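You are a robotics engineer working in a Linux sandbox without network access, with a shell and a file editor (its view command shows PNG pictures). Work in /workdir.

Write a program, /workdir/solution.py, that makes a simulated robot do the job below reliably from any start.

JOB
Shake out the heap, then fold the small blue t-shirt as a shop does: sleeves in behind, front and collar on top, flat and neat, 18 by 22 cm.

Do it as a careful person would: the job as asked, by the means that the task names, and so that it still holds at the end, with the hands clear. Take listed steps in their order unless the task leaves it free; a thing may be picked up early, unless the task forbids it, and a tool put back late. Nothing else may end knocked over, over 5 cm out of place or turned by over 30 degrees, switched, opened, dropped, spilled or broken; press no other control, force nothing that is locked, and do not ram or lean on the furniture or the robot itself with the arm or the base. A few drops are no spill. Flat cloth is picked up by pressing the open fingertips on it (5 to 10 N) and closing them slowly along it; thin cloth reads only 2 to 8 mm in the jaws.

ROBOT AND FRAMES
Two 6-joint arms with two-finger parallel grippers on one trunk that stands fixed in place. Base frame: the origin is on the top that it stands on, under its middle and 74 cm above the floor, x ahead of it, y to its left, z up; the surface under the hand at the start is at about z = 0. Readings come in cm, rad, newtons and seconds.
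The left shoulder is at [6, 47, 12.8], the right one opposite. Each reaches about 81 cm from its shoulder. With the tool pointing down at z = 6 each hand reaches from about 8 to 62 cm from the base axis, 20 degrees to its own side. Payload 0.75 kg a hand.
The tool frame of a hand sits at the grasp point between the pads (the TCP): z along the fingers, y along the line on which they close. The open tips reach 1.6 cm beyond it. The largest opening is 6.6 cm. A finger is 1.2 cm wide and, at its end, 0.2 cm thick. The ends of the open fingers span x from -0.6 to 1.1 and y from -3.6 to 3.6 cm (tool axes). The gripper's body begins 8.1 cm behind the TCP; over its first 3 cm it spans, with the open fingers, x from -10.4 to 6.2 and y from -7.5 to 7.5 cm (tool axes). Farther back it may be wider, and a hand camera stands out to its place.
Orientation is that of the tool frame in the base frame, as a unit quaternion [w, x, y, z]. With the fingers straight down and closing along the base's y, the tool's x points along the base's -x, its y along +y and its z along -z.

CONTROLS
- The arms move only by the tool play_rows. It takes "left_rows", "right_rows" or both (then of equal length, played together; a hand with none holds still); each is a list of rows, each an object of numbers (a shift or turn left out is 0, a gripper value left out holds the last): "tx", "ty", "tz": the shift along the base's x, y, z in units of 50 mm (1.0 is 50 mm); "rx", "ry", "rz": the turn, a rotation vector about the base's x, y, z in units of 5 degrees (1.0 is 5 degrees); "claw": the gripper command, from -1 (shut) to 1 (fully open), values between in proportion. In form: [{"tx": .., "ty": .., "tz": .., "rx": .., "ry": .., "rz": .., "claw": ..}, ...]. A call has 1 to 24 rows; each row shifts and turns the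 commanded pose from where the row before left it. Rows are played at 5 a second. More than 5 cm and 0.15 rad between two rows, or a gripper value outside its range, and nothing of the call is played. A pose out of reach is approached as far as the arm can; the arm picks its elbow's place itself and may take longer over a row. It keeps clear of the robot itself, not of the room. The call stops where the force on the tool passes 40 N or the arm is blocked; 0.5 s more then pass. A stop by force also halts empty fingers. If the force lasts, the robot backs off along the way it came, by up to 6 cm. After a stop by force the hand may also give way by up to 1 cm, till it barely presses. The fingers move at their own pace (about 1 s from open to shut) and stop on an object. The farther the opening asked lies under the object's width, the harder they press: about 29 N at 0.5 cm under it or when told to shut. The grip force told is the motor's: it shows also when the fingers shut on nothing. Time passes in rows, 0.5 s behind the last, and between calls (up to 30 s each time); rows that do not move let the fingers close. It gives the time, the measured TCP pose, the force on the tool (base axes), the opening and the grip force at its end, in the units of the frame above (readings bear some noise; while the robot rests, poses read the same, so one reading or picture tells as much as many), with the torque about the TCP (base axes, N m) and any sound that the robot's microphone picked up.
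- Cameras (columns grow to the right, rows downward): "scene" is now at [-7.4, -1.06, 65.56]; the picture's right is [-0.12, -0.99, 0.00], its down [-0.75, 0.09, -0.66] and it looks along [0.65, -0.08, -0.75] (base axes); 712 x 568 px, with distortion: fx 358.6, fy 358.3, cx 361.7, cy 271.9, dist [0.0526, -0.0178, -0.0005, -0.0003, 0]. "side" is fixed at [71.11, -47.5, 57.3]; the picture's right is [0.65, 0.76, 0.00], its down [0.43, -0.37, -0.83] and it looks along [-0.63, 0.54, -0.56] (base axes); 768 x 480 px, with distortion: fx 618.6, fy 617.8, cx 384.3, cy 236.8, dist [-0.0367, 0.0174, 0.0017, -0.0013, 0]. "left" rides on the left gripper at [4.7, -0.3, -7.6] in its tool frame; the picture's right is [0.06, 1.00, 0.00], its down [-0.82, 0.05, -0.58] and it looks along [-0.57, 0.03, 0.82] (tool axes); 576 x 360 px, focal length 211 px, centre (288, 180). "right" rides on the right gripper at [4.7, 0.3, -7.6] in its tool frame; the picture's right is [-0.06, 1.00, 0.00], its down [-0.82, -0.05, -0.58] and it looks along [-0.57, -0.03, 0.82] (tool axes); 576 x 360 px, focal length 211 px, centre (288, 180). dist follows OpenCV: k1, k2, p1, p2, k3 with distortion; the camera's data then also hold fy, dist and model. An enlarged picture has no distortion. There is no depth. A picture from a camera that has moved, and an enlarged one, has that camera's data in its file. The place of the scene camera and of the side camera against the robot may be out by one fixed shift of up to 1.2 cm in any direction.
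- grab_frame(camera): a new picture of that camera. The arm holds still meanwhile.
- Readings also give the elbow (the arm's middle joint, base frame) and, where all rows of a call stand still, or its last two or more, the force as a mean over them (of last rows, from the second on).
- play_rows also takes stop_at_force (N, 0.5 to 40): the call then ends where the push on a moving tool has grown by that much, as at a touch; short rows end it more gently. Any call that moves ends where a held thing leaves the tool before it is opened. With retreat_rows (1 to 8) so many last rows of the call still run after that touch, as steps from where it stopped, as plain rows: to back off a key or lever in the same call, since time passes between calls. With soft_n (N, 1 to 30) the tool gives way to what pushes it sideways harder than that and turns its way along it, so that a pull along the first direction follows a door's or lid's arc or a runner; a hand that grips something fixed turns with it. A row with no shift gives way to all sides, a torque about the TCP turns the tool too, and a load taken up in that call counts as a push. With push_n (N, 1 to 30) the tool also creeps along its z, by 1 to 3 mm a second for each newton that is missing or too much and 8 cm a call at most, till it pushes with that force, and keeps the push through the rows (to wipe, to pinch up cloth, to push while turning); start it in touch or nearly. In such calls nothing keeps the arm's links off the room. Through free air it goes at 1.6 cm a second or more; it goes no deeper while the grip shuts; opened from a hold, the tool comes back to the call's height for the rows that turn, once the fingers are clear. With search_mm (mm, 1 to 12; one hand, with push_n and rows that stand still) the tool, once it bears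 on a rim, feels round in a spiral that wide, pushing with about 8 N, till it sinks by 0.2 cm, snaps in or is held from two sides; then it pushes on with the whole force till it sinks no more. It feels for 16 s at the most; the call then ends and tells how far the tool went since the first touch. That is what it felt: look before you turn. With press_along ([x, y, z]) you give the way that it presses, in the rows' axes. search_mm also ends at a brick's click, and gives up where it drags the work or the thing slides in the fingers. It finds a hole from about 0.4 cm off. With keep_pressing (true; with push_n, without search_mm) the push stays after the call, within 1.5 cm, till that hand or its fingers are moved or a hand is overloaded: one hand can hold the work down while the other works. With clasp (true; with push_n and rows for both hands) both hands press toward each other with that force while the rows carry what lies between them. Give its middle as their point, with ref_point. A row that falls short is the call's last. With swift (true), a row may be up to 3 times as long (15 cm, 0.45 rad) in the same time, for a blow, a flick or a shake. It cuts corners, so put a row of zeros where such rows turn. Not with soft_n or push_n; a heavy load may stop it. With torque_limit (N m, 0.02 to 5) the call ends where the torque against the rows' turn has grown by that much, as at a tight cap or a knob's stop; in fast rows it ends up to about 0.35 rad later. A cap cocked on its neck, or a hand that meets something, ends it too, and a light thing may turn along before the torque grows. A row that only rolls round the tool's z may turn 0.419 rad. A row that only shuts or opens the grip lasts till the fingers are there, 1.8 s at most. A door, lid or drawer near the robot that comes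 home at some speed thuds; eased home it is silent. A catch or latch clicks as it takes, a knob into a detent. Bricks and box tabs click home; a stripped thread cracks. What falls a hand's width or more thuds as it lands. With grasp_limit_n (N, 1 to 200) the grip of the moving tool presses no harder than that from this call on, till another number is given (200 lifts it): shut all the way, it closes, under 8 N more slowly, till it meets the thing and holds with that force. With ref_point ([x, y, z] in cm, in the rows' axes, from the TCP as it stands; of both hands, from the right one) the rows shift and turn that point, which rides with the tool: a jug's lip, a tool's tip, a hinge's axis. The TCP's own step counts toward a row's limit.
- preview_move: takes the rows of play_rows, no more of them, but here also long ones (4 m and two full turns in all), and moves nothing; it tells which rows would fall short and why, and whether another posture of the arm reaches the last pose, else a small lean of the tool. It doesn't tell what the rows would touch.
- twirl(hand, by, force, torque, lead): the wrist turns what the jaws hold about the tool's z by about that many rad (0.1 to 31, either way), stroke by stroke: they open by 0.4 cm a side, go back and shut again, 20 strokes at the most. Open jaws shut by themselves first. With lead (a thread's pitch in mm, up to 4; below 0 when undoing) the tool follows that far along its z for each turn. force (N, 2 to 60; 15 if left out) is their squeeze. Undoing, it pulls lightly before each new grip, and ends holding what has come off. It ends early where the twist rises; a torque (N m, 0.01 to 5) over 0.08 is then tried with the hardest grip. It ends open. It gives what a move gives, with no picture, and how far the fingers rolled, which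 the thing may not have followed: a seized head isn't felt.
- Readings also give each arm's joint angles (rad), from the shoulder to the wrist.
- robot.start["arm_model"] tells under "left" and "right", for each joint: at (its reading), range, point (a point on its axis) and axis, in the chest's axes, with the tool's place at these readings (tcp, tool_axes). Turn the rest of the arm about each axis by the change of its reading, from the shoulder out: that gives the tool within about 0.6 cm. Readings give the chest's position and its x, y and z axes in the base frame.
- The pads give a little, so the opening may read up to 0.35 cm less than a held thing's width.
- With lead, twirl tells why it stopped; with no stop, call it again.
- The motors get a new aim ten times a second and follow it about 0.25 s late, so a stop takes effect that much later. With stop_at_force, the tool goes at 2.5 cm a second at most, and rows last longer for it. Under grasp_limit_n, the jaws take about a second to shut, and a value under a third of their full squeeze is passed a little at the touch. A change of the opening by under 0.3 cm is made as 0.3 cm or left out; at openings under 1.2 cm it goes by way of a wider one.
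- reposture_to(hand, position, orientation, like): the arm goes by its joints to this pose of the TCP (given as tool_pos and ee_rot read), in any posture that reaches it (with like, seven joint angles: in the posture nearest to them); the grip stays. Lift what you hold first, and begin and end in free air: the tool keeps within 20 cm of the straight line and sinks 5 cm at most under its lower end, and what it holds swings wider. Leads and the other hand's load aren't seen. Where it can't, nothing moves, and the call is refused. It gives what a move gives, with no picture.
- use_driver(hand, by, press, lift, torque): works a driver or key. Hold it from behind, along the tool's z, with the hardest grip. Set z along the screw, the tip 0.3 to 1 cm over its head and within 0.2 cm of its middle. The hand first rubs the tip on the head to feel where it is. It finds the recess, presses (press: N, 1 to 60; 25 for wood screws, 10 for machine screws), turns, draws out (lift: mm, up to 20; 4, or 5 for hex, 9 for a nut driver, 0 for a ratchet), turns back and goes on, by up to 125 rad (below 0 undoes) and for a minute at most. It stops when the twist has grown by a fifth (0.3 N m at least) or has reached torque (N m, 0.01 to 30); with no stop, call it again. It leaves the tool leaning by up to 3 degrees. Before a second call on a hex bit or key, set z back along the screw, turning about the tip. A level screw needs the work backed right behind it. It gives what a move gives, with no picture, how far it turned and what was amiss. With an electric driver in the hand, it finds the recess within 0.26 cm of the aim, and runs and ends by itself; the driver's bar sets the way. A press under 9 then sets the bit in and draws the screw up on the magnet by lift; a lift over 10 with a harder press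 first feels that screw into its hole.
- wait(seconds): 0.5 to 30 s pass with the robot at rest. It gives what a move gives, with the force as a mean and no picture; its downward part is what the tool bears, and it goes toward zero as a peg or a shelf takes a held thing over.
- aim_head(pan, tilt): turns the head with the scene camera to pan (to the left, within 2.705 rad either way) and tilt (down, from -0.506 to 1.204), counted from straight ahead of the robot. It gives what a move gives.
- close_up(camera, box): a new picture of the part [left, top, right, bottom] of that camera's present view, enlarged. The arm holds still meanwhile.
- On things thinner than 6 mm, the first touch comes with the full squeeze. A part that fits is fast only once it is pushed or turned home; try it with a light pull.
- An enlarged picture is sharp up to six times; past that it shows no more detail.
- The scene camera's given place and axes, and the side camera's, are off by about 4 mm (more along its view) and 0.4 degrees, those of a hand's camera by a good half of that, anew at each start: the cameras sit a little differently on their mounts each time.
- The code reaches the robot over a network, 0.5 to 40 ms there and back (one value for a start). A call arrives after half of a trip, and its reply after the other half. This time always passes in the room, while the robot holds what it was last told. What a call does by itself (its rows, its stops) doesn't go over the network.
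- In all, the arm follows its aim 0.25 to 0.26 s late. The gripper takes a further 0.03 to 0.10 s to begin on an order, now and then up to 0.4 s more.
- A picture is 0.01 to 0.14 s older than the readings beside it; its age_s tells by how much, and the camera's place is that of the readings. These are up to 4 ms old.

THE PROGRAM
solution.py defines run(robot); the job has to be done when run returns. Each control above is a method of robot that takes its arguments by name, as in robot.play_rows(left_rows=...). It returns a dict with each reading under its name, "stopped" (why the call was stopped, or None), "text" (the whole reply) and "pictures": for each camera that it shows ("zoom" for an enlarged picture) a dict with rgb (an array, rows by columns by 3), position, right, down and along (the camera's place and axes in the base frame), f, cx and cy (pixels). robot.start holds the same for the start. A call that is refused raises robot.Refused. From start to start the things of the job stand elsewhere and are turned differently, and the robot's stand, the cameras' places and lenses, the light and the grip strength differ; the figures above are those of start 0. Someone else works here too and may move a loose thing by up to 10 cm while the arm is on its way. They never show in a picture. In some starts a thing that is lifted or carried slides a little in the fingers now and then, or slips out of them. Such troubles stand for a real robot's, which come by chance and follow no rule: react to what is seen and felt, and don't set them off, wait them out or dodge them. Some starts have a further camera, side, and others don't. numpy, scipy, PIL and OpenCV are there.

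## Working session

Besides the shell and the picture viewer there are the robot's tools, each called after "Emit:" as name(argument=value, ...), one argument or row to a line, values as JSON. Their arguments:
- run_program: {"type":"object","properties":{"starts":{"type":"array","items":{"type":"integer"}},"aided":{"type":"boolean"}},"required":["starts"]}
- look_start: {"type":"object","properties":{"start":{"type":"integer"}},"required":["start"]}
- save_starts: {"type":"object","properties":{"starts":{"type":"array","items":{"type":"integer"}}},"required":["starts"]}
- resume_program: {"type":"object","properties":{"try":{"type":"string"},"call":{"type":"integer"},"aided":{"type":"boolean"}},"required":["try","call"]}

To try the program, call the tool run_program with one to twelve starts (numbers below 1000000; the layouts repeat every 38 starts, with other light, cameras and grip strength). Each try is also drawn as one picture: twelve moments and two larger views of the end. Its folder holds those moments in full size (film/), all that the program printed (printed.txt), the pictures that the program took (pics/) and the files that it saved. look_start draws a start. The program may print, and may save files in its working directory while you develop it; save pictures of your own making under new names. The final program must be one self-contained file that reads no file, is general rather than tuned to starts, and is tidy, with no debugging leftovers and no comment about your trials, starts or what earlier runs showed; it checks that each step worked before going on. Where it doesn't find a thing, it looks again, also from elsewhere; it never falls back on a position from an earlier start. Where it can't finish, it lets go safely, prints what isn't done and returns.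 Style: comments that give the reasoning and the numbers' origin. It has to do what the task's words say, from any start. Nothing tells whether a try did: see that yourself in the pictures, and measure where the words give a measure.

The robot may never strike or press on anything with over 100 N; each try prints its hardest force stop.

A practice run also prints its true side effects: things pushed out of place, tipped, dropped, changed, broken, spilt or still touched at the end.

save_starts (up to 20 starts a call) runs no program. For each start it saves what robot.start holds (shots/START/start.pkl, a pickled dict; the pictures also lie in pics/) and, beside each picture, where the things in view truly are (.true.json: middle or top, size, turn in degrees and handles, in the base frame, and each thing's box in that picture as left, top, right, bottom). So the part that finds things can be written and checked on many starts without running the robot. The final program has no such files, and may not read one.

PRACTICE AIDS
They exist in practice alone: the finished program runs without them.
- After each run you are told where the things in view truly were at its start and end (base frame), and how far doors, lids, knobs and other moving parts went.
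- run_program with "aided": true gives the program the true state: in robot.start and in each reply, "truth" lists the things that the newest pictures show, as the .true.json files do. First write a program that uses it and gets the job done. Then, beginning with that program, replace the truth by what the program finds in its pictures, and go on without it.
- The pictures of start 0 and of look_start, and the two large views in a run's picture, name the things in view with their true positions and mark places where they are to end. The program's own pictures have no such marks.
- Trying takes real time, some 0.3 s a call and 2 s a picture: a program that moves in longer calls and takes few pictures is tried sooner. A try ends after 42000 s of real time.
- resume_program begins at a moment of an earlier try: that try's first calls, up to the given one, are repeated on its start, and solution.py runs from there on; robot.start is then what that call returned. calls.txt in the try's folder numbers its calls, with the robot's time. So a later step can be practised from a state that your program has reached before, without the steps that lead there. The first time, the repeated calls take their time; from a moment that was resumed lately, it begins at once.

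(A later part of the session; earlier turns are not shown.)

```bash
cd /workdir && sed -n 420,760p src/main.py
```

```text
            if (hits @ normals[which] > distance + 1.5).sum() < on_line.sum():
                self.edges.append((normals[which], distance))
            left = left[abs(offsets[which] - distance) > 1]

    def margin(self, points):
        return np.min([distance - (points - self.bias) @ normal for normal, distance in self.edges], 0)


Corner = namedtuple("Corner", "point inward sharp")


def corners(mask):
    """The outline's convex corners. sharp is 0 on a straight edge and 0.25 at a right angle."""
    soft = cv2.GaussianBlur(mask.astype(np.float32), (0, 0), 1.4 / CELL)
    slope = np.stack([*np.gradient(soft), np.zeros_like(soft)], -1)
    lines = cv2.findContours(mask.astype(np.uint8), cv2.RETR_EXTERNAL, cv2.CHAIN_APPROX_NONE)[0]
    if not lines:
        return []
    columns, rows = max(lines, key=len)[:, 0].T
    sharp = ndimage.gaussian_filter1d(0.53 - soft[rows, columns].astype(float), 1, mode="wrap")
    peaks = (sharp == ndimage.maximum_filter1d(sharp, int(6 / CELL), mode="wrap")) & (sharp > 0.05)
    return [Corner(GRID[r, c], unit(slope[r, c]), s) for r, c, s in zip(rows[peaks], columns[peaks], sharp[peaks])]


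def outermost(mask, near, direction, radius):
    points = GRID[mask]
    points = points[norm(points - level(near, 0)) < radius]
    if not len(points):
        raise Mishap("the cloth is not where it was expected")
    return points[np.argmax(points @ direction)]


def misfit(mask, start, end):
    """How badly the line from start to end fits the outline, with the cloth on its left (0: well, 2: not at all)."""
    along = start + np.linspace(0.15, 0.95, 25)[:, None, None] * (end - start)
    aside = np.array([1.0, 1.6, 2.2])[:, None] * np.cross(UP, unit(end - start))
    return 1 - covers(mask, along + aside).mean() + covers(mask, along - aside).mean()


def hems(mask):
    """Frames of the outline's stretches that look like the hem, each with its two corners (left first)."""
    found = []
    tips = [c.point for c in corners(mask) if c.sharp > 0.1]
    for left in tips:
        for right in tips:
            span = norm(left - right)
            if not BODY - 7 < span < BODY + 2:
                continue
            frame = Frame((left + right) / 2, wrap(bearing(left - right) - np.pi / 2))
            seams = 11 * flat(frame.angle + np.radians(np.arange(-21, 22, 3)))
            flaws = (misfit(mask, left, right) + min(misfit(mask, left + seam, left) for seam in seams)
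                     + min(misfit(mask, right, right + seam) for seam in seams))
            if flaws < (0.2 if abs(frame.u[0]) > 0.5 else 0.05):
                found.append((flaws + 0.02 * abs(span - BODY), frame, (left, right)))
    return [f[1:] for f in sorted(found, key=lambda f: f[0])]


def edge_line(shot, frame, side, first, last):
    """(w at u = 0, slope) of the cloth's edge on one side, from the stretch of it that is in plain view."""
    us, ws = np.arange(-4, LENGTH + 4, CELL), side * np.arange(-26, 26, CELL)
    points = frame.at(*mesh(us, ws), NAP[2])
    colours = sample(shot, points)
    cloth, bare = ndimage.binary_opening(is_blue(colours), iterations=2), is_bare(colours)
    index = len(ws) - 1 - cloth[:, ::-1].argmax(1)
    beyond = np.minimum(index[:, None] + np.arange(3, 6), len(ws) - 1)
    good = cloth.any(1) & np.take_along_axis(bare, beyond, 1).all(1) & (us > first) & (us < last)
    if good.sum() < 3 / CELL:
        return None
    us, ws = us[good], ws[index[good]] + side * CELL / 2
    weights = np.ones(len(us))
    for _ in range(5):
        middle = np.average(us, weights=weights), np.average(ws, weights=weights)
        slope = (weights * (us - middle[0]) * (ws - middle[1])).sum() / ((weights * (us - middle[0])**2).sum() + 100)
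        line = np.array([middle[1] - slope * middle[0], slope])
        weights = 1 / (1 + ((ws - line[0] - slope * us) / 0.5)**2)
    return line


# ---------------------------------------------------------------- the job

TOP = 47.0
PARK = {h: np.array([27.0, 35.0 * SIDE[h], 19.0]) for h in HANDS}
Hang = namedtuple("Hang", "sag length aside fish")
Held = namedtuple("Held", "point offset")
SHUT = dict.fromkeys(HANDS, 0.0)


class Hold:
    """The hands that hold the shirt, and how they stand to the line between them."""

    def __init__(self, rig, angle):
        self.hands = [h for h in HANDS if rig.holds(h)]
        if not self.hands:
            raise Mishap("the shirt is not in the fingers")
        left, right = rig.tip(self.hands[0]), rig.tip(self.hands[-1])
        self.span, self.height = norm(left - right), (left[2] + right[2]) / 2
        self.frame = Frame((left + right) / 2, wrap(bearing(left - right) - np.pi / 2) if self.span else angle)
        self.yaws = {h: split(h, rig.tip(h), rig.turn(h))[2] - self.frame.angle for h in self.hands}

    def at(self, frame, u, z):
        return {h: frame.at(u, SIDE[h] * max(self.span / 2, 5), z) for h in self.hands}

    def path(self, start, end, heights):
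        """Places for the hands while the held line slides and turns from one frame to the other."""
        steps = [self.at(Frame(start.origin * (1 - t) + end.origin * t, start.angle * (1 - t) + end.angle * t), 0, heights(t))
                 for t in np.linspace(0, 1, 9)[1:]]
        return {h: [step[h] for step in steps] for h in self.hands}

    def turns(self, frame, u, z, lean):
        tips, wishes = self.at(frame, u, z), {}
        for h, tip in tips.items():
            yaw = heading(h, tip) + np.clip(self.yaws[h] + frame.angle - heading(h, tip), -1.7, 1.7)
            wishes[h] = spin(-lean * frame.w) @ join(yaw * UP)
        return plan_carry(tips, wishes)


class Job:
    def __init__(self, robot):
        self.rig = Rig(robot)
        self.shot = self.view = self.table = self.place = None
        self.released, self.errors = [], []

    # -- looking

    def park(self, hands=HANDS, onward=None):
        """Draw the fingers back along their own line, and take the hands out of the picture."""
        rig = self.rig
        for _ in range(2):
            first, back = {}, {}
            for h in hands:
                for share in (1, 0.5, 0):
                    first[h] = rig.tip(h) + share * (onward or {}).get(h, 0)
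                    back[h] = first[h] - 4 * rig.turn(h)[:, 2] * [share, share, 1]
                    if gap(spheres(h, back[h], rig.turn(h)), FIXTURES) > 1.2:
                        break
            if rig.move(*[Leg(1.5, first)] * bool(onward), Leg(2.0, back), Leg(FAST, {h: level(back[h], max(back[h][2], 10)) for h in hands}),
                        Leg(FREE, {h: PARK[h] for h in hands}, {h: join(heading(h, PARK[h]) * UP) for h in hands})):
                break
            onward = None

    def look(self):
        if self.errors:
            self.rig.bias = self.table.bias = np.median(self.errors, 0)
            self.choose_place()
        for pan, tilt in ((None, None), (0.5, 1.0), (-0.5, 1.0), (0, 1.2)):
            if pan is not None:
                self.rig.head(pan, tilt)
            self.shot = self.rig.picture()
            self.view = see(self.shot)
            if pan is not None:
                self.rig.head(0, 0.85)
            if area(self.view.cloth) > 100:
                LOG("look area", area(self.view.cloth), "fish", area(self.view.fish))  #DEV
                return self.view.cloth
        raise Mishap("the shirt is not in sight")

    def survey(self):
        """Find the table's edges and the best place on it for the spread shirt."""
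        self.park()
        self.rig.head(0, 0.85)
        self.table = Table(self.rig.picture())
        self.choose_place()
        LOG("table", [(round(float(np.degrees(bearing(n))), 1), round(float(d), 1)) for n, d in self.table.edges])  #DEV

    def choose_place(self):
        angle, ahead, aside = (a.ravel() for a in mesh(np.radians(np.arange(-15, 16, 3)), np.arange(10.5, 16, 0.5), np.arange(-12, 13)))
        spot = lambda u, w: flat(angle) * (ahead + u)[:, None] + flat(angle + np.pi / 2) * (aside + w)[:, None]
        cost = 0.6 * np.maximum(13 - ahead, 0)**2 + 20 * angle**2
        for side in (1, -1):
            cost += 20 * np.maximum(10.5 - spot(0, side * BODY / 2)[:, 0], 0)
            for u, w, hand in ((1.5, 15, -1), (32, 23, 1), (32, -4, 1), (40, 7.5, 1)):
                cost += np.maximum(norm((spot(u, side * w) - SHOULDER[HAND[side * hand]])[:, :2]) - 59, 0)**2 / 20
            for u, w in ((32, 23), (40, 9)):
                cost += np.maximum(1.5 - self.table.margin(spot(u, side * w)), 0)**2
        best = np.argmin(cost)
        self.place = Frame(spot(0, 0)[best], angle[best])
        LOG("place", self.place.origin, np.degrees(self.place.angle), cost[best], "bias", self.rig.bias)  #DEV

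    # -- pinching and letting go

    def realign(self, hand, grip):
        """The shift after which the hand's own camera sees the same outline round the grip as the head did."""
        view = see(self.rig.picture(hand), grip.point * [1, 1, 0] + NAP + np.stack(mesh(*[np.arange(-40, 41) * CELL] * 2, [0]), -1)[:, :, 0])
        near = np.stack(mesh(*[np.arange(-25, 26) * CELL] * 2, [0]), -1)[:, :, 0]
        pattern = (2.0 * covers(self.view.cloth, grip.point + near) - 1) * np.exp(-(norm(near) / 3.5)**2)
        seen = view.cloth.astype(np.float32) - view.bare
        score = cv2.matchTemplate(seen, pattern.astype(np.float32), cv2.TM_CCORR)
        score /= cv2.matchTemplate(abs(seen), abs(pattern).astype(np.float32), cv2.TM_CCORR) + 50
        shifts = near[10:-10, 10:-10]
        best = np.unravel_index(np.argmax(score - 0.012 * norm(shifts)**2), score.shape)
        LOG("realign", hand, grip.point, shifts[best], float(score[best]))  #DEV
        if score[best] > 0.8:
            self.errors.append(self.rig.bias + shifts[best])
        return shifts[best]

    def nearest_tip(self, hand, grip):
        """The most pointed free end that the hand's own camera sees near the grip."""
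        view = see(self.rig.picture(hand))
        tips = [c for c in corners(largest(ndimage.binary_opening(~view.bare, iterations=2) & (norm(GRID - grip.point) < 16)))
                if norm(c.point - grip.point) < 8 and covers(view.cloth, c.point + c.inward) and self.table.margin(c.point) > 0]
        if not tips:
            return grip
        best = max(tips, key=lambda c: 30 * c.sharp - norm(c.point + 2.0 * c.inward - grip.point))
        LOG("tip", hand, grip.point, "->", best.point, best.sharp)  #DEV
        return tip_grip(best, 2.0, grip.opening)

    def pinch(self, grips, heap=False):
        """Pinch the cloth with each hand of grips; what each holds, or None if one stays empty."""
        rig, hover = self.rig, 8.0 if heap else 4.0
        cost, turns = rig.plan(grips)
        LOG("pinch", {h: np.round(g.point[:2], 1).tolist() for h, g in grips.items()}, "cost", cost)  #DEV
        if turns is None:
            raise Mishap("the cloth is out of reach")
        LOG("  turns", {h: np.degrees(split(h, grips[h].point, turns[h])).round().tolist() for h in grips})  #DEV
        fingers = {h: turns[h][:, 1] * np.copysign(norm(g.finger), g.finger @ turns[h][:, 1]) for h, g in grips.items()}
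        spots = {h: g.point + g.finger - fingers[h] for h, g in grips.items()}
        openings, shifts = {h: g.opening for h, g in grips.items()}, dict.fromkeys(grips, np.zeros(3))
        at = lambda hands, z: {h: level(spots[h] + shifts[h], z) for h in hands}
        rise = [Leg(2.5, {h: rig.tip(h) + 7 * UP - 2 * rig.turn(h)[:, 2] for h in grips})] * any(rig.tip(h)[2] < 12 for h in grips)
        rig.move(*rise, Leg(FREE, at(grips, hover + 6), turns, openings), Leg(3.0, at(grips, hover)))
        if any(norm(rig.tip(h) - level(spots[h], hover)) > 4 for h in grips):
            raise Mishap("a hand did not get to the cloth")
        near = np.any([norm(GRID - g.point) < 12 for g in grips.values()], 0)
        if area(near & is_blue(sample(rig.picture(), GRID + NAP)) & ndimage.binary_erosion(self.view.bare, iterations=7)) > 8:
            raise Mishap("the shirt was moved")
        first = []
        if heap:
            better = {h: self.nearest_tip(h, grips[h]) for h in grips}
            if rig.plan(better)[1]:
                grips, turns, spots = better, rig.plan(better)[1], {h: g.point for h, g in better.items()}
                first = [Leg(FREE, at(grips, hover), turns)]
        else:
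            shifts = {h: self.realign(h, grips[h]) for h in grips}
        empty = list(grips)
        for _ in range(3):
            rig.move(*first, Leg(2.5, at(empty, 2.6), turns), Leg(1.0, at(empty, 0.7)))
            for h in empty: rig.picture(h)  #DEV
            rig.press_and_shut(empty)
            empty, first = [h for h in empty if not rig.holds(h)], []
            if not empty:
                return {h: Held(rig.tip(h) + fingers[h] - shifts[h], shifts[h] + rig.tip(h)[2] * UP) for h in grips}
            LOG("EMPTY", empty)  #DEV
            for h in empty:
                spots[h], openings[h] = spots[h] + 0.7 * grips[h].inward, openings[h] + 0.6
                fingers[h] = fingers[h] + 0.3 * unit(fingers[h])
            rig.move(Leg(2.5, {h: rig.tip(h) + 3 * UP for h in empty}, None, openings))
        return None

    def let_go(self, onward=None):
        self.released = [level(self.rig.tip(h), 0) for h in HANDS]
        closed = [h for h in HANDS if self.rig.now[h + "_gripper_width"] < 1.5]
        if closed:
            self.rig.open(closed, 2.0 if onward else 3.0)
        if any(norm(self.rig.tip(h) - PARK[h]) > 4 for h in HANDS):
            self.park(HANDS, onward)

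    # -- shaking out

    def hanging(self, hold):
        """How the cloth hangs: the sag of its upper edge, its lowest end's depth and place, the print's area."""
        middle = np.mean([self.rig.tip(h) for h in hold.hands], 0)
        drops, ws = np.arange(-2, middle[2] + 2, CELL), np.arange(-30, 30, CELL)
        view = see(self.rig.picture(), middle + ws[:, None] * self.place.w - drops[:, None, None] * UP)
        centre, rows = view.cloth[:, abs(ws) < 2].any(1), np.flatnonzero(view.cloth.any(1))
        if not centre.any():
            return Hang(0.0, LENGTH, 0.0, 0.0)
        return Hang(drops[centre.argmax()], drops[rows[-1]], ws[view.cloth[rows[-1]]].mean(), area(view.fish))

    def room(self, aside):
        """How far ahead of the shirt's place the table goes on."""
        us = np.arange(15, 42.0)
        inside = np.minimum(*[self.table.margin(self.place.at(us, aside + w)) for w in (8, -8)]) > 2.5
        return us[inside].max(initial=15)

    def hang_up(self, u, shake):
        """Lift the shirt by what the hands hold, shake it if asked, and pull it taut."""
        rig, place = self.rig, self.place
        hold = Hold(rig, place.angle)
        idle = [h for h in HANDS if h not in hold.hands]
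        if idle:
            self.park(idle)
        u, top = min(u, self.room(0) - 3), TOP + 6 * len(idle)
        path = hold.path(hold.frame, Frame(place.at(u, 0), place.angle), lambda t: hold.height + (top - hold.height) * t**0.7)
        legs = [Leg(6, path, hold.turns(place, u, top, 0.7), SHUT)]
        if shake:
            legs += [Leg(14, hold.at(place, u + ahead, top + z)) for ahead, z in ((4, -7), (-2, 2), (4, -7), (0, 0))]
        rig.move(*legs)
        for tries in (2, 1, 0):
            if not all(rig.holds(h) for h in hold.hands):
                LOG("SLIP")  #DEV
                return self.hang_up(u, False)
            if tries == 2:
                rig.wait(1.0)
            hang = self.hanging(hold)
            span = norm(rig.tip(hold.hands[0]) - rig.tip(hold.hands[-1]))
            LOG("hang span", span, "sag", hang.sag, "length", hang.length, "aside", hang.aside, "fish", hang.fish)  #DEV
            taut = min(np.hypot(span, 2.3 * max(hang.sag, 0)), 44)
            if idle or not tries or taut < span + 1.2:
                break
            hold.span = taut + 0.5
            rig.move(Leg(3, hold.at(place, u, top), hold.turns(place, u, top, 0.7)))
        return hold, hang

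    def lay_out(self, hold, hang):
        """Draw the hanging cloth out over the table toward the robot, and keep hold of it."""
        rig, place = self.rig, self.place
        high = float(np.clip(hang.length, 18, TOP + 2)) + 3
        run = min(high + 3, self.room(hang.aside))
        low = max(high - 0.92 * run, 2.0)
        rig.move(Leg(FAST, hold.at(place, run, high), hold.turns(place, run, high, 0.6)),
                 Leg(5.5, hold.at(place, 2, low), hold.turns(place, 2, low, 0.4)))

    def regrasp(self, mask, age):
        """Keep one grip, and take the end that lies farthest from it with the other hand."""
        rig = self.rig
        options = []
        for corner in corners(mask):
            ahead = self.place.of(corner.point)[0]
            if ahead > 11 and self.table.margin(corner.point + corner.inward) > 0:
                for hand in [h for h in HANDS if not rig.holds(h)] or HANDS:
                    apart = norm(corner.point - level(rig.tip(HAND[-SIDE[hand]]), 0))
                    stale = 30 * (age[hand] >= 2) + 25 * max(rig.now[hand + "_gripper_width"] - 0.5, 0)
                    options.append((ahead + 0.6 * apart + 30 * min(corner.sharp, 0.25) + stale, hand, tip_grip(corner, 1.7, 4.4)))
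        options = [(worth - 3 * rig.plan({h: g})[0], h, g) for worth, h, g in sorted(options, key=lambda o: -o[0])[:5]]
        LOG("regrasp", [(round(float(w), 1), h, g.point[:2].round().tolist()) for w, h, g in options])  #DEV
        if not options:
            raise Mishap("the shirt shows no free end")
        _, hand, grip = max(options, key=lambda o: o[0])
        rig.open([hand], 3.0)
        self.pinch({hand: grip})
        return {h: 0 if h == hand else age[h] + 1 for h in HANDS}

    def fling(self, hold):
        """Swing the shirt out by its hem and draw it back, so that it settles flat, the collar first."""
        rig, place = self.rig, self.place
        hold.span += 0.5
        end = hold.turns(place, 2, 1.3, V.get("lean", 0.6))
        rig.move(Leg(13, hold.at(place, 45, TOP), hold.turns(place, 45, TOP, 0.7)), Leg(9, hold.at(place, 33, 36)),
                 Leg(6, hold.at(place, 13, 12.5), end), Leg(4, hold.at(place, 2, 1.3)))
        rig.picture()  #DEV
        for h in HANDS: rig.picture(h)  #DEV
```

```bash
cd /workdir && sed -n 760,1033p src/main.py
```

```text
        for h in HANDS: rig.picture(h)  #DEV
        self.let_go(dict.fromkeys(HANDS, -3 * place.u) if V.get("sweep") else None)

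    def turn_round(self, hold):
        """The back faces the robot: lay the hem down a quarter turned, and take it up with the hands swapped."""
        LOG("TURN")  #DEV
        rig = self.rig
        x = min(28.0, self.table.margin(np.zeros(3)) - hold.span / 2 - 4)
        hold.span = min(hold.span, 2 * (x - 11))
        side = max((1, -1), key=lambda s: self.table.margin(np.array([x + hold.span / 2, 20.0 * s, 0])))
        frame = Frame((x, -5.0 * side), side * np.pi / 2)
        path = hold.path(Hold(rig, 0).frame, Frame(frame.at(22, 0), frame.angle), lambda t: TOP - 12 * t * t)
        end = hold.at(frame, 0, 1.3)
        rig.move(Leg(FAST, path, hold.turns(frame, 22, TOP - 12, 0.3)),
                 Leg(FAST, {h: [hold.at(frame, 9, 8)[h], end[h]] for h in HANDS}, hold.turns(frame, 0, 1.3, 0.3)))
        self.let_go()
        mask = self.look()
        zoom(self)  #DEV
        ends = [outermost(mask, end[h], SIDE[h] * frame.w - frame.u, 6) for h in HANDS]
        return self.hem_grips(frame, ends, swap=True)

    def hem_grips(self, frame, ends, swap):
        grips = {}
        for side, end in zip((1, -1), ends):
            hand, out = HAND[-side if swap else side], side * frame.w
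            later = wrap(self.place.angle - frame.angle - np.pi * swap) + heading(hand, end) + 1.2 * SIDE[hand]
            grips[hand] = edge_grip(end - 1.2 * out, frame.u, V.get("hem", 2.2), frame.u - 0.5 * out, later)
        return grips

    def choose_hem(self, mask):
        for frame, ends in hems(mask):
            if min(self.table.margin(np.array(ends))) < 0.5:
                continue
            for swap in (True, False) if area(self.view.fish) > 8 else (False, True):
                grips = self.hem_grips(frame, ends, swap)
                if abs(wrap(self.place.angle - frame.angle - np.pi * swap)) < 1.9 and self.rig.plan(grips)[1]:
                    return grips
        return None

    def choose_tips(self, mask):
        tips = [c for c in corners(mask) if self.table.margin(c.point + 2 * c.inward) > 1]
        worth = [40 * min(c.sharp, 0.27) + 0.5 * min([25] + [norm(c.point - p) for p in self.released]) for c in tips]
        pairs = sorted(((worth[i] + worth[j] + min(norm(a.point - b.point), 34), i, j) for i, a in enumerate(tips)
                        for j, b in enumerate(tips) if norm(a.point - b.point) > 13 and bearing(a.point - b.point) > 0), reverse=True)
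        best = (-np.inf, None)
        for value, i, j in pairs[:12]:
            if value > best[0]:
                for a, b in ((i, j), (j, i))[:1 + (abs(unit(tips[i].point - tips[j].point)[1]) < 0.3)]:
                    grips = {"left": tip_grip(tips[a], 2.0, 5.0), "right": tip_grip(tips[b], 2.0, 5.0)}
                    best = max(best, (value - 3 * self.rig.plan(grips)[0], grips), key=lambda b: b[0])
        if best[1] is None:
            singles = [(w - 3 * self.rig.plan({h: tip_grip(c, 2.0, 5.0)})[0], {h: tip_grip(c, 2.0, 5.0)}) for w, c in zip(worth, tips) for h in HANDS]
            best = max([best] + singles, key=lambda b: b[0])
        if best[1] is None:
            raise Mishap("no end of the shirt is in reach")
        return best[1]

    def shake_out(self, mask, frame):
        """Work from any two ends toward the hem's corners, and lay the shirt face down by these."""
        hem, age = self.choose_hem(mask), dict.fromkeys(HANDS, 0)
        if hem is None and frame:
            ends = [outermost(mask, frame.at(0, side * BODY / 2), side * frame.w - frame.u, 6) for side in (1, -1)]
            hem = self.hem_grips(frame, ends, swap=False)
        if hem is None:
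            LOG("== tips")  #DEV
            self.pinch(self.choose_tips(mask), heap=True)
        for step in range(9):
            if self.rig.now["t"] > V.get("tmax", 600): return  #DEV
            if hem:
                LOG("== hem")  #DEV
                if any(self.rig.holds(h) for h in HANDS):
                    self.rig.open(HANDS, 3.0)
                self.pinch(hem)
                age = dict.fromkeys(HANDS, 0)
            hold, hang = self.hang_up(20 if hem else 28, shake=bool(hem) or step == 0)
            if hem and hold.span > BODY - 7 and hang.length > LENGTH - 8.5:
                if hang.fish > 8:
                    return self.fling(hold)
                hem = self.turn_round(hold)
                continue
            self.lay_out(hold, hang)
            mask = self.look()
            zoom(self)  #DEV
            hem = self.choose_hem(mask)
            if hem is None:
                age = self.regrasp(mask, age)

    # -- folding

    def squared(self, frame, sides):
        """The frame laid along the cloth's edges on these sides, from its hem, midway between its edges."""
        points = GRID[self.view.cloth]
        for _ in range(2):
            us, ws = frame.of(points)
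            hem = np.percentile(us, 1)
            frame = Frame(frame.at(hem, np.median(ws[us < hem + 20])), frame.angle)
            lines = {s: edge_line(self.shot, frame, s, 3, last) for s, last in sides.items()}
            if any(line is None for line in lines.values()):
                raise Mishap("the shirt's edges are hidden")
            frame = Frame(frame.origin, frame.angle + np.mean([line[1] for line in lines.values()]))
        us, ws = frame.of(points)
        low = (us > 4) & (us < 20)
        left, right = (edge_line(self.shot, frame, s, 3, 21) for s in (1, -1))
        if left is None or right is None:
            raise Mishap("the shirt's edges are hidden")
        left, right = left @ [1, 12], right @ [1, 12]
        hem = np.median([us[abs(ws - w) < 0.5].min(initial=9) for w in np.linspace(right + 2, left - 2, 9)])
        return Frame(frame.at(hem, (left + right) / 2), frame.angle), left - right, us.max() - hem

    def depth(self, frame):
        """How far from the hem the folded sides are borne by the table."""
        us = np.arange(10, 60, 0.2)
        return us[np.minimum(*[self.table.margin(frame.at(us, w)) for w in (8, -8)]) > 0].max(initial=10)

    def spread(self, mask):
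        """(the frame of a shirt whose lower body lies flat at its place, or None; whether all of it is fit to fold)."""
        try:
            frame, width, length = self.squared(self.place, {1: 21, -1: 21})
        except Mishap:
            return None, False
        us, ws = mesh(np.arange(2, 39, 0.5), np.arange(-14, 14.1, 0.5))
        body = covers(mask, frame.at(us, ws)) | (self.table.margin(frame.at(us, ws)) < 1)
        low, high = body[us < 20].mean(), body[(us > 20) & (us < 40.5 - 0.5 * abs(ws))].mean()
        sleeves = [(side * frame.of(GRID[mask])[1]).max() for side in (1, -1)]
        LOG("spread?", frame.origin, np.degrees(frame.angle), "width", width, "length", length, "low", low, "high", high, "sleeves", np.array(sleeves))  #DEV
        if not (BODY - 3.5 < width < BODY + 2 and low > 0.97 and length > min(33, self.depth(frame) - 2)):
            return None, False
        there = abs(frame.angle - self.place.angle) < 0.25 and norm(frame.origin - self.place.origin) < 6
        whole = length > min(LENGTH - 3.5, self.depth(frame) - 1)
        return frame, there and whole and high > 0.95 and min(sleeves) > BODY / 2 + 2 and area(self.view.fish) < 3

    def fold_side(self, frame, side, first):
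        """Fold one side with its sleeve onto the back."""
        rig, mask = self.rig, self.view.cloth
        O = V.get("sides", [{}, {}])[side < 0]  #DEV
        frame, width, length = self.squared(frame, {1: 21, -1: 21} if first else {-side: 36})
        other = edge_line(self.shot, frame, -side, 1, 21 if first else 36)
        out, near, far = side * frame.w, HAND[-side], HAND[side]
        wide = np.array([WIDE - 1.4, 0.055])
        goal = wide / 2 if first else wide + side * other
        seam = edge_line(self.shot, frame, side, 1, 12)
        corner = outermost(mask, frame.at(0, side * width / 2), out - frame.u, 6)
        on_table = mask & (self.table.margin(GRID) > 0.8)
        cuff = outermost(on_table, frame.at(32, side * (width / 2 + 4)), out + 0.15 * frame.u, 9)
        for up in (1.5, 2.5, 3.5, 4.5):
            u = frame.of(corner)[0] + up
            edge = corner + up * frame.u if seam is None else frame.at(u, seam @ [1, u])
            grips = {near: edge_grip(edge, -out, O.get("d", 2.0), 0.3 * frame.u - out),
                     far: edge_grip(cuff - 0.5 * frame.u, -out, O.get("d", 2.0) + 0.7, -out)}
            if rig.plan(grips)[1]:
                break
        held = self.pinch(grips)
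        if not held:
            raise Mishap("the side was not caught")
        arcs, wishes = {}, {}
        for h, height, onward in ((near, O.get("z", 1.8), 0.0), (far, 2.4, 0.9)):
            u, w = frame.of(held[h].point)
            end = frame.at(u + onward, side * (2 * goal @ [1, u] - side * w + 0.9), height) + held[h].offset
            arcs[h] = arch(rig.tip(h), end, 0.38)
            wishes[h] = spin(side * O.get("lean", 0.5) * (h == near) * frame.u) @ join(split(h, rig.tip(h), rig.turn(h)) * UP)
        ends = {h: arcs[h][-1] for h in HANDS}
        rig.move(Leg(3.0, {h: arcs[h] + 0.8 * UP for h in HANDS}, plan_carry(ends, wishes), SHUT))
        if not all(rig.holds(h) for h in HANDS):
            raise Mishap("the side slipped out of the fingers")
        for _ in range(2):
            fold = edge_line(rig.picture(), frame, side, 24, 38)
            spare = 0 if fold is None else (side * fold - goal) @ [1, 31]
            LOG("fold", fold, "goal", goal, "spare", spare)  #DEV
            ends[far] = level(rig.tip(far) - out * np.clip(1.8 * spare, 0, 6), ends[far][2])
            rig.move(Leg(1.5, ends))
            if spare < 1:
                break
        rig.picture(near)  #DEV
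        self.let_go({near: -3 * out} if O.get("sweep") else None)
        self.look()
        frame, width, length = self.squared(frame, {side: 36} if first else {1: 36, -1: 36})
        LOG("side done: width", width, "length", length, "lines", edge_line(self.shot, frame, 1, 1, 36), edge_line(self.shot, frame, -1, 1, 36))  #DEV
        return frame

    def haul_in(self, frame, width, travel):
        """Draw shoulders that hang over the table's edge onto the table; the slack lies in a pleat."""
        rig, u = self.rig, self.depth(frame) - 3.2
        grips = {h: Grip(frame.at(u, SIDE[h] * (width / 2 - 1.3)), frame.angle, -SIDE[h] * frame.w, 3.8, np.zeros(3), 0.0) for h in HANDS}
        if not self.pinch(grips):
            raise Mishap("the sides were not caught")
        rig.move(Leg(3.0, {h: arch(rig.tip(h), rig.tip(h) - travel * frame.u + 2.5 * UP, 0.2) for h in HANDS}, None, SHUT))
        self.let_go()
        self.look()
        zoom(self)  #DEV

    def fold_across(self, frame):
        """Carry the shoulders over onto the hem, which turns the front and the collar up."""
        rig = self.rig
        frame, width, length = self.squared(frame, {1: 36, -1: 36})
        slack, overhang = 0, LENGTH - 2.5 - self.depth(frame)
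        if overhang > 0.5:
            self.haul_in(frame, width, overhang + 4)
            length = frame.of(GRID[self.view.cloth])[0].max()
            slack = LENGTH - 0.5 - length
        mask, grips = self.view.cloth, {}
        for h in HANDS:
            out = SIDE[h] * frame.w
            corner = outermost(mask, frame.at(length - 3, SIDE[h] * width / 2), frame.u + 1.4 * out, 7) - 1.2 * out
            corner -= max(-self.table.margin(corner), 0) * frame.u
            grips[h] = edge_grip(corner, -frame.u, V.get("deep", 3.4), -frame.u - 0.5 * out)
        held = self.pinch(grips)
        if not held:
            raise Mishap("the shoulders were not caught")
        pull = slack + np.clip(13.0 - frame.origin @ frame.u, 0, 6)
        line = np.mean([frame.of(held[h].point)[0] for h in HANDS])
        travel = 2 * (LONG + 2.9 - (length - line))
        starts, arcs = {}, {}
        for h in HANDS:
            u, w = frame.of(held[h].point)
            starts[h] = rig.tip(h) + pull * frame.u + (1.5 + 0.15 * slack) * UP
            end = frame.at(u - travel + pull, w + 0.6 * SIDE[h], V.get("drop", 2.0)) + held[h].offset
            arcs[h] = arch(starts[h], end, V.get("over", 0.7) / 2)
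        LOG("across: length", length, "line", line, "travel", travel, "pull", pull, "hem", frame.origin)  #DEV
        wishes = {h: spin(-V.get("endlean", 0.5) * frame.w) @ rig.turn(h) for h in HANDS}
        rig.move(Leg(3.0, starts, None, SHUT), Leg(3.5, arcs, plan_carry({h: arcs[h][-1] for h in HANDS}, wishes)))
        rig.picture()  #DEV
        if not all(rig.holds(h) for h in HANDS):
            raise Mishap("a shoulder slipped out of the fingers")
        self.let_go()
        return frame

    def neat(self, frame):
        self.look()
        view = see(self.shot, GRID + 1.5 * UP)
        points = GRID[view.cloth]
        sizes = [np.ptp(np.percentile(Frame(frame.origin, frame.angle + a).of(points), [0.5, 99.5], axis=1), axis=0) / 0.99
                 for a in np.radians(np.arange(-20, 21, 2))]
        length, width = min(sizes, key=np.prod)
        LOG("RESULT", width, length, "fill", area(view.cloth) / width / length, "fish", area(view.fish), "post", norm(points).min())  #DEV
        if "side" in self.rig.robot.start["pictures"]: self.rig.robot.grab_frame(camera="side")  #DEV
        return True

    def do(self):
        self.survey()
        for _ in range(V.get("rounds", 12)):
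            try:
                mask = self.look()
                zoom(self)  #DEV
                frame, ready = self.spread(mask)
                if self.rig.now["t"] > V.get("tmax", 600) + 25 * ready:
                    break
                if not ready:
                    self.shake_out(mask, frame)
                    self.let_go()
                    continue
                LOG("== fold")  #DEV
                frame = self.fold_side(frame, 1, True)
                zoom(self)  #DEV
                frame = self.fold_side(frame, -1, False)
                zoom(self)  #DEV
                if self.neat(self.fold_across(frame)):
                    zoom(self)  #DEV
                    return True
            except Mishap as mishap:
                LOG("MISHAP", mishap)  #DEV
                self.let_go()
        return False


def zoom(job):  #DEV
    uv = project(job.shot, GRID[job.view.cloth]); lo, hi = uv.min(0) - 15, uv.max(0) + 15  #DEV
    job.rig.robot.close_up(camera="scene", box=[float(max(lo[0], 0)), float(max(lo[1], 0)), float(min(hi[0], 711)), float(min(hi[1], 567))]); job.rig.n += 1  #DEV
def run(robot):
    exec(VARIANTS, globals(), {"robot": robot})  #DEV
    job = Job(robot)
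    try:  #DEV
        job.do()
    except Exception:  #DEV
        import traceback; LOG(traceback.format_exc())  #DEV
```

View /workdir/v/folds.png

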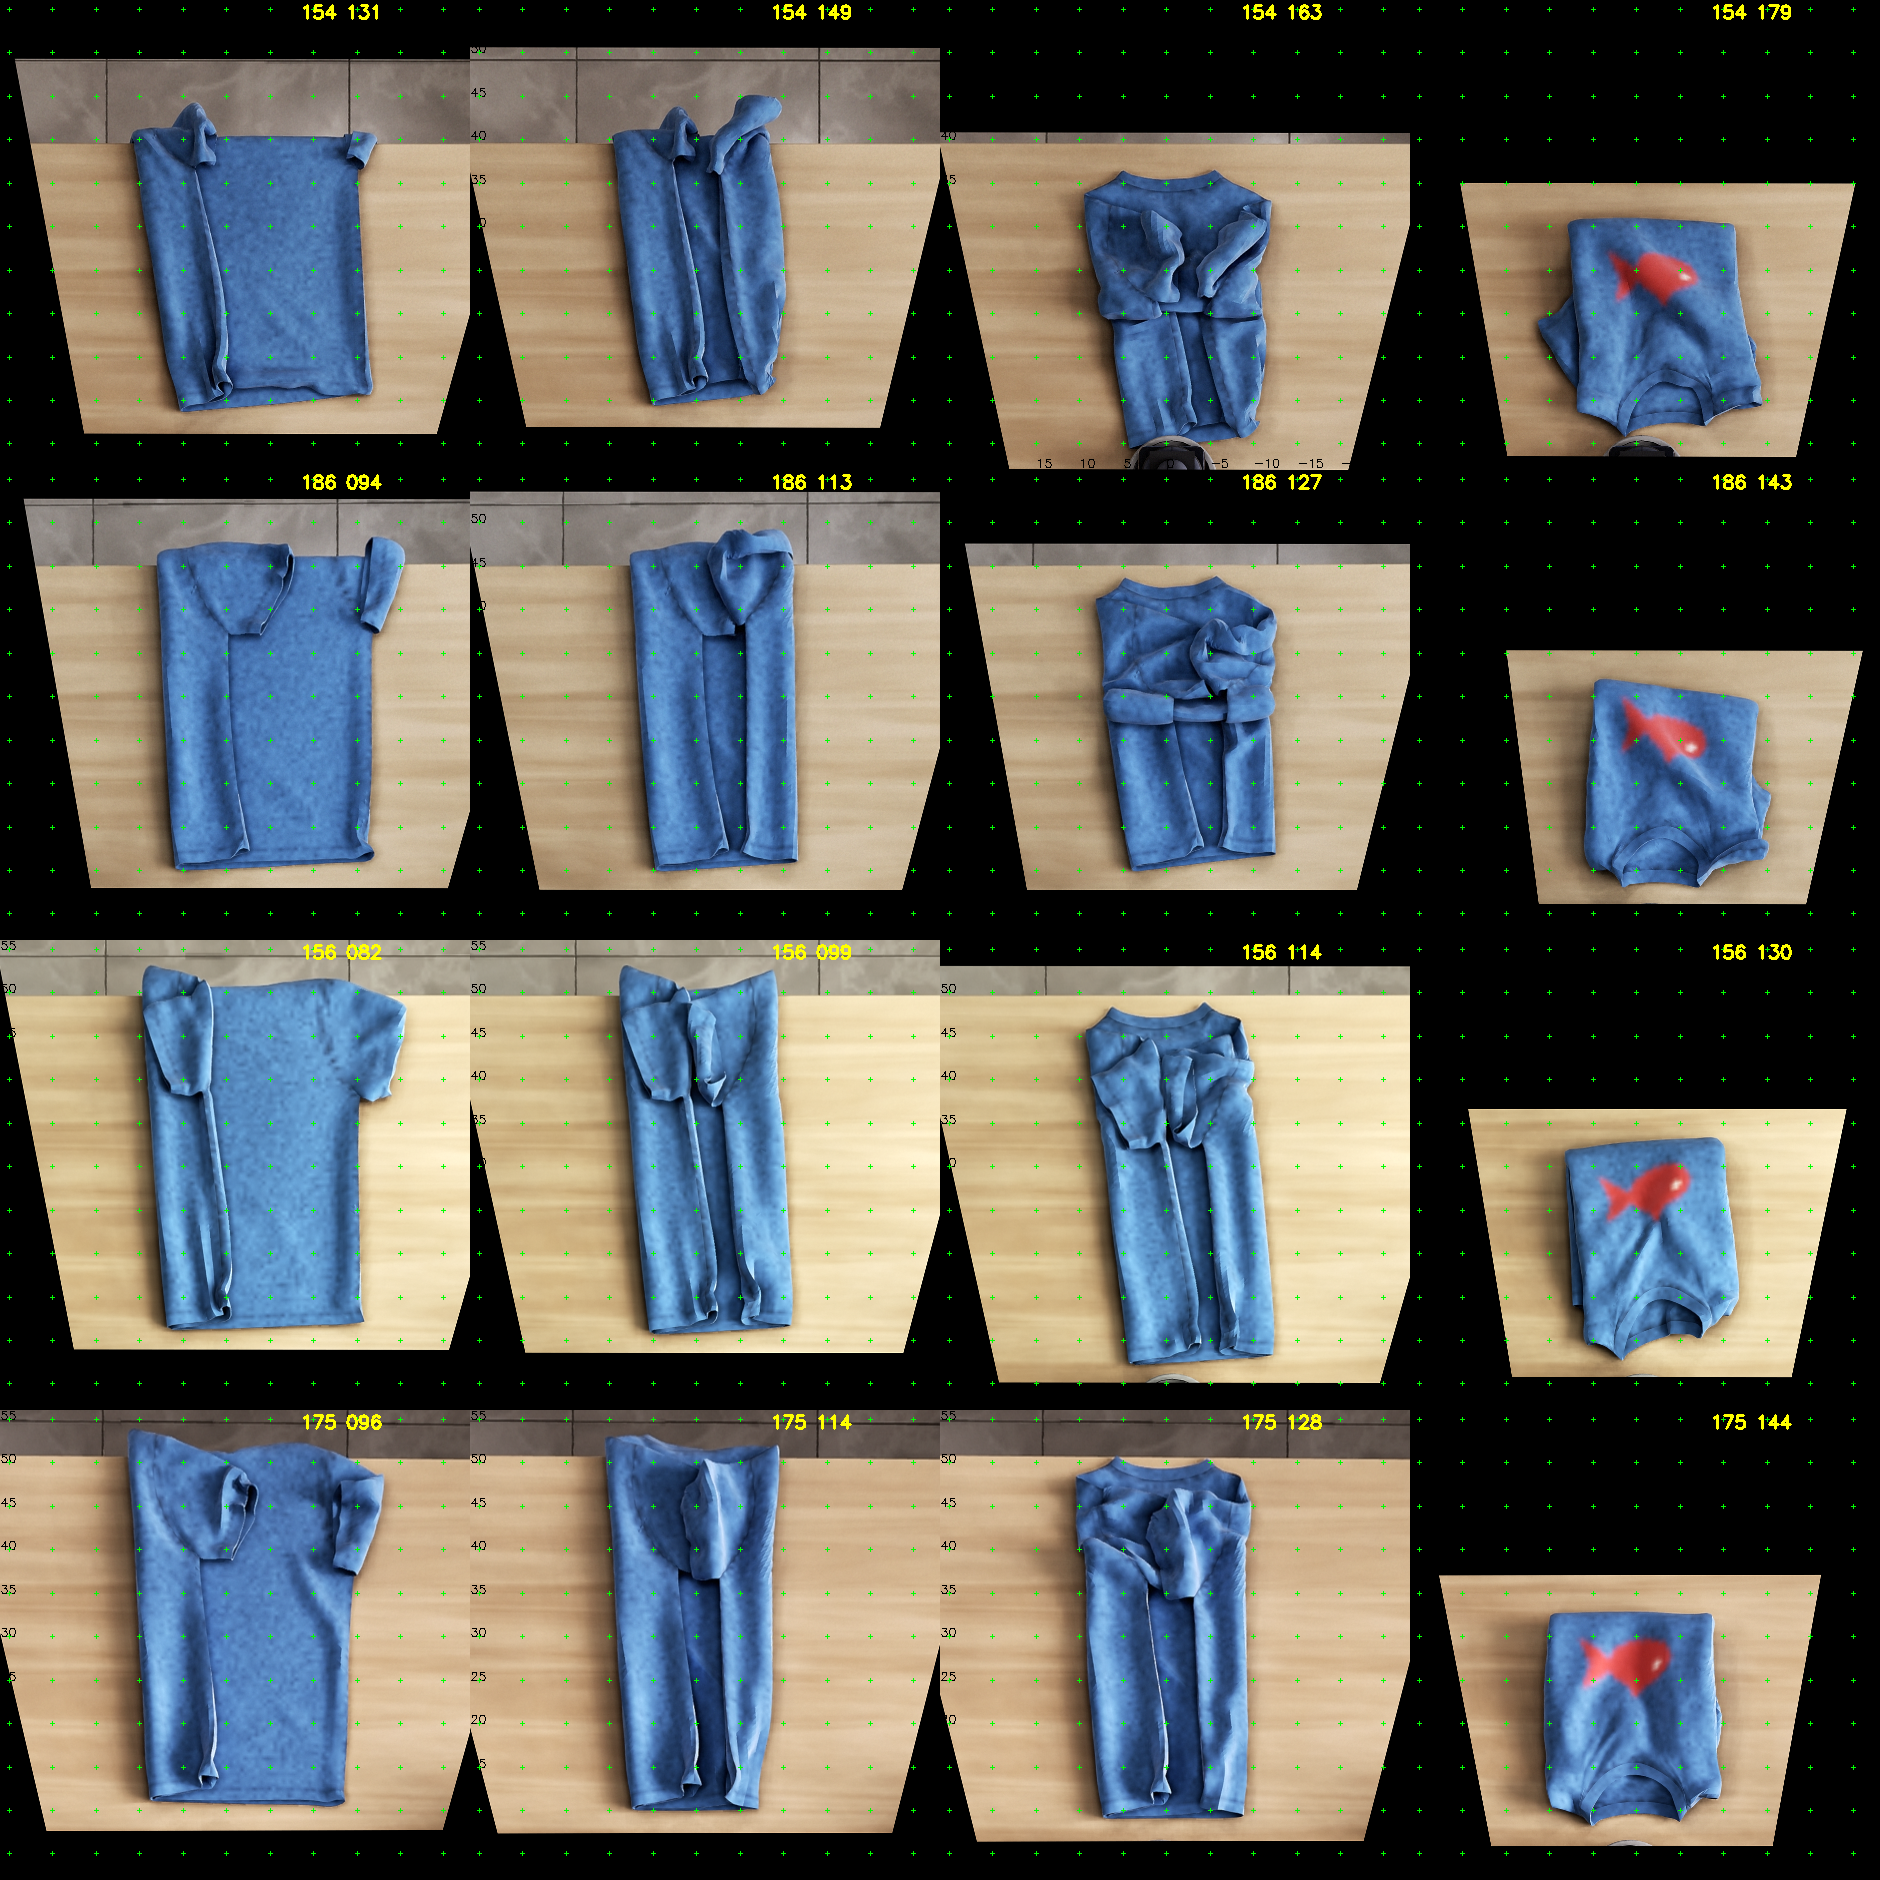

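```bash
cd /workdir && cat seq.py && python3 seq.py 011 159 171 180 164 && for s in 159 171 180; do echo "--- $s"; grep -E '^(==|hang|regrasp|TURN|SLIP|EMPTY|MISHAP|spread|pinch)' runs/011_start$s/log.txt | cut -c1-150; done
```

```text
"""seq.py RUNPREFIX starts... : one row per start with the top views at each look (zoom)"""
import sys,glob,re,numpy as np,cv2
from tools import *
from PIL import Image
pre=sys.argv[1]; rows=[]
for s in sys.argv[2:]:
    run=f'runs/{pre}_start{s}'
    z=pics(run,'zoom')[1:]
    ims=[tv(load(p),0,58,-30,26,0.25,0.5,10) for p in z]
    for im,p in zip(ims,z): cv2.putText(im,s+' '+p.split('/')[-1][:3],(140,14),0,0.5,(255,255,0),2)
    rows+=[ims[i:i+9] for i in range(0,len(ims),9)]
n=max(len(r) for r in rows)
Image.fromarray(np.vstack([np.hstack(r+[r[0]*0]*(n-len(r))) for r in rows])).save('v/seq.png')
--- 159
spread? [10.85, 14.87, 0.0] -2.67 width 14.98 length 21.63 low 0.55 high 0.01 sleeves [10.76, 10.96]
== tips
pinch {'left': [11.6, 20.0], 'right': [30.7, 13.6]} cost 0.9
hang span 18.64 sag -0.6 length 35.8 aside -5.6 fish 24.04
regrasp [(58.9, 'right', [43.0, -10.0]), (54.7, 'left', [43.0, -10.0]), (54.1, 'left', [40.0, 11.0]), (49.0, 'right', [40.0, 11.0]), (36.5, 'right', [
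pinch {'right': [43.2, -9.6]} cost 0.19
hang span 33.61 sag 2.2 length 34.0 aside -2.3 fish 0.0
regrasp [(57.6, 'right', [40.0, -11.0]), (52.1, 'left', [37.0, 9.0]), (49.6, 'left', [40.0, -11.0]), (45.5, 'right', [37.0, 9.0]), (44.4, 'right', [32
pinch {'right': [39.8, -11.0]} cost 0.19
hang span 37.05 sag 2.0 length 34.2 aside -6.4 fish 33.96
regrasp [(88.4, 'left', [43.0, -5.0]), (86.9, 'left', [38.0, 12.0]), (62.3, 'right', [43.0, -5.0]), (47.5, 'right', [38.0, 12.0])]
pinch {'left': [42.6, -5.0]} cost 0.17
hang span 30.86 sag 2.6 length 47.6 aside -5.0 fish 0.0
regrasp [(67.5, 'right', [48.0, -3.0]), (64.0, 'left', [48.0, -3.0]), (57.3, 'left', [43.0, 2.0]), (55.9, 'right', [43.0, 2.0]), (52.8, 'left', [31.0,
pinch {'right': [47.9, -3.1]} cost 0.08
hang span 40.78 sag 6.4 length 37.4 aside 14.1 fish 39.2
hang span 43.52 sag 4.8 length 36.2 aside 12.1 fish 38.56
regrasp [(61.2, 'left', [41.0, 10.0]), (52.5, 'right', [41.0, 10.0]), (51.4, 'right', [34.0, -10.0]), (50.1, 'left', [33.0, 11.0]), (45.0, 'right', [2
pinch {'left': [40.5, 10.1]} cost 0.19
hang span 42.49 sag 2.0 length 39.8 aside -15.4 fish 0.0
spread? [8.88, -0.05, 0.0] -1.73 width 32.43 length 32.08 low 1.0 high 0.7 sleeves [25.14, 24.84]
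--- 171
spread? [39.61, -5.18, 0.0] -14.99 width 15.36 length 21.19 low 0.53 high 0.25 sleeves [9.34, 8.45]
== tips
pinch {'left': [38.4, -11.1], 'right': [57.8, -9.8]} cost 0.7
hang span 20.02 sag 0.8 length 34.8 aside 8.2 fish 0.0
regrasp [(61.2, 'left', [45.0, 8.0]), (59.7, 'left', [45.0, 3.0]), (57.0, 'right', [45.0, 3.0]), (57.3, 'right', [45.0, 8.0]), (47.9, 'right', [38.0, 
pinch {'left': [44.8, 7.8]} cost 0.17
hang span 34.59 sag 4.6 length 32.6 aside 9.5 fish 22.64
hang span 36.34 sag 3.8 length 32.0 aside 13.1 fish 26.24
regrasp [(52.0, 'left', [35.0, 7.0]), (47.5, 'right', [32.0, -12.0]), (44.7, 'right', [35.0, 7.0]), (44.3, 'right', [27.0, -18.0]), (40.9, 'left', [27
pinch {'left': [34.5, 7.5]} cost 0.17
hang span 35.97 sag 5.0 length 34.6 aside 5.9 fish 0.0
hang span 38.04 sag 3.0 length 34.0 aside 6.1 fish 0.0
== hem
pinch {'right': [36.5, -27.3], 'left': [42.2, 0.5]} cost 0.06
hang span 28.21 sag 4.2 length 41.0 aside -3.4 fish 33.76
hang span 28.64 sag 3.4 length 41.8 aside -4.1 fish 35.12
spread? [13.2, -12.21, 0.0] 18.63 width 28.2 length 41.18 low 0.96 high 1.0 sleeves [22.79, 21.78]
== tips
pinch {'left': [12.2, -2.3], 'right': [51.0, -6.6]} cost 0.24
hang span 39.49 sag 4.4 length 25.0 aside 10.2 fish 0.0
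hang span 40.19 sag 3.8 length 26.6 aside 9.6 fish 0.0
regrasp [(53.3, 'left', [34.0, 5.0]), (50.4, 'right', [26.0, -26.0]), (46.9, 'right', [34.0, 5.0]), (46.5, 'right', [31.0, -6.0]), (44.1, 'left', [31.
pinch {'left': [33.8, 4.7]} cost 0.13
spread? [9.3, -6.15, 0.0] -15.9 width 40.89 length 23.64 low 0.98 high 0.05 sleeves [25.53, 21.24]
--- 180
spread? [28.01, -3.64, 0.0] 7.06 width 16.19 length 21.53 low 0.54 high 0.35 sleeves [8.71, 9.8]
== tips
pinch {'left': [46.5, 1.1], 'right': [30.4, -10.9]} cost 0.37
hang span 19.15 sag 0.6 length 22.4 aside 4.8 fish 0.56
regrasp [(34.3, 'left', [24.0, 4.0]), (31.6, 'right', [24.0, -11.0]), (28.8, 'right', [24.0, 4.0]), (26.1, 'left', [24.0, -11.0])]
pinch {'left': [24.1, 4.2]} cost 0.13
hang span 22.24 sag 4.4 length 28.2 aside 3.9 fish 8.28
hang span 23.06 sag 4.0 length 28.0 aside 3.4 fish 8.36
hang span 25.35 sag 4.2 length 27.4 aside 3.7 fish 9.2
regrasp [(53.0, 'left', [36.0, 6.0]), (47.4, 'right', [36.0, 6.0]), (41.3, 'right', [26.0, -21.0]), (34.6, 'right', [26.0, -16.0]), (27.3, 'left', [26
pinch {'left': [35.9, 5.9]} cost 0.15
hang span 31.97 sag 3.4 length 33.8 aside -9.5 fish 0.0
regrasp [(78.1, 'right', [37.0, 12.0]), (78.4, 'right', [32.0, -13.0]), (57.8, 'left', [37.0, 12.0]), (38.9, 'left', [32.0, -13.0])]
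pinch {'right': [32.3, -13.1]} cost 0.06
hang span 33.07 sag 3.6 length 36.8 aside 4.68 fish 22.0
regrasp [(57.7, 'left', [39.0, 7.0]), (51.4, 'right', [39.0, 7.0]), (51.1, 'right', [35.0, -13.0]), (45.2, 'left', [32.0, 8.0]), (42.8, 'left', [35.0,
pinch {'left': [39.5, 7.3]} cost 0.19
hang span 36.5 sag 4.8 length 36.8 aside -26.7 fish 0.0
hang span 37.75 sag 4.0 length 36.0 aside -26.0 fish 0.0
regrasp [(45.3, 'left', [30.0, 3.0]), (40.3, 'right', [30.0, 3.0])]
pinch {'left': [30.0, 2.8]} cost 0.16
hang span 31.07 sag 3.8 length 41.0 aside 8.0 fish 0.0
hang span 32.3 sag 3.2 length 38.8 aside 9.3 fish 0.0
regrasp [(64.6, 'right', [28.0, 5.0]), (58.2, 'right', [22.0, -6.0]), (42.4, 'left', [28.0, 5.0]), (25.5, 'left', [22.0, -6.0])]
pinch {'right': [27.8, 5.2]} cost 0.01
spread? [8.1, -5.94, 0.0] -12.46 width 31.73 length 18.63 low 0.67 high 0.0 sleeves [22.53, 17.1]
```

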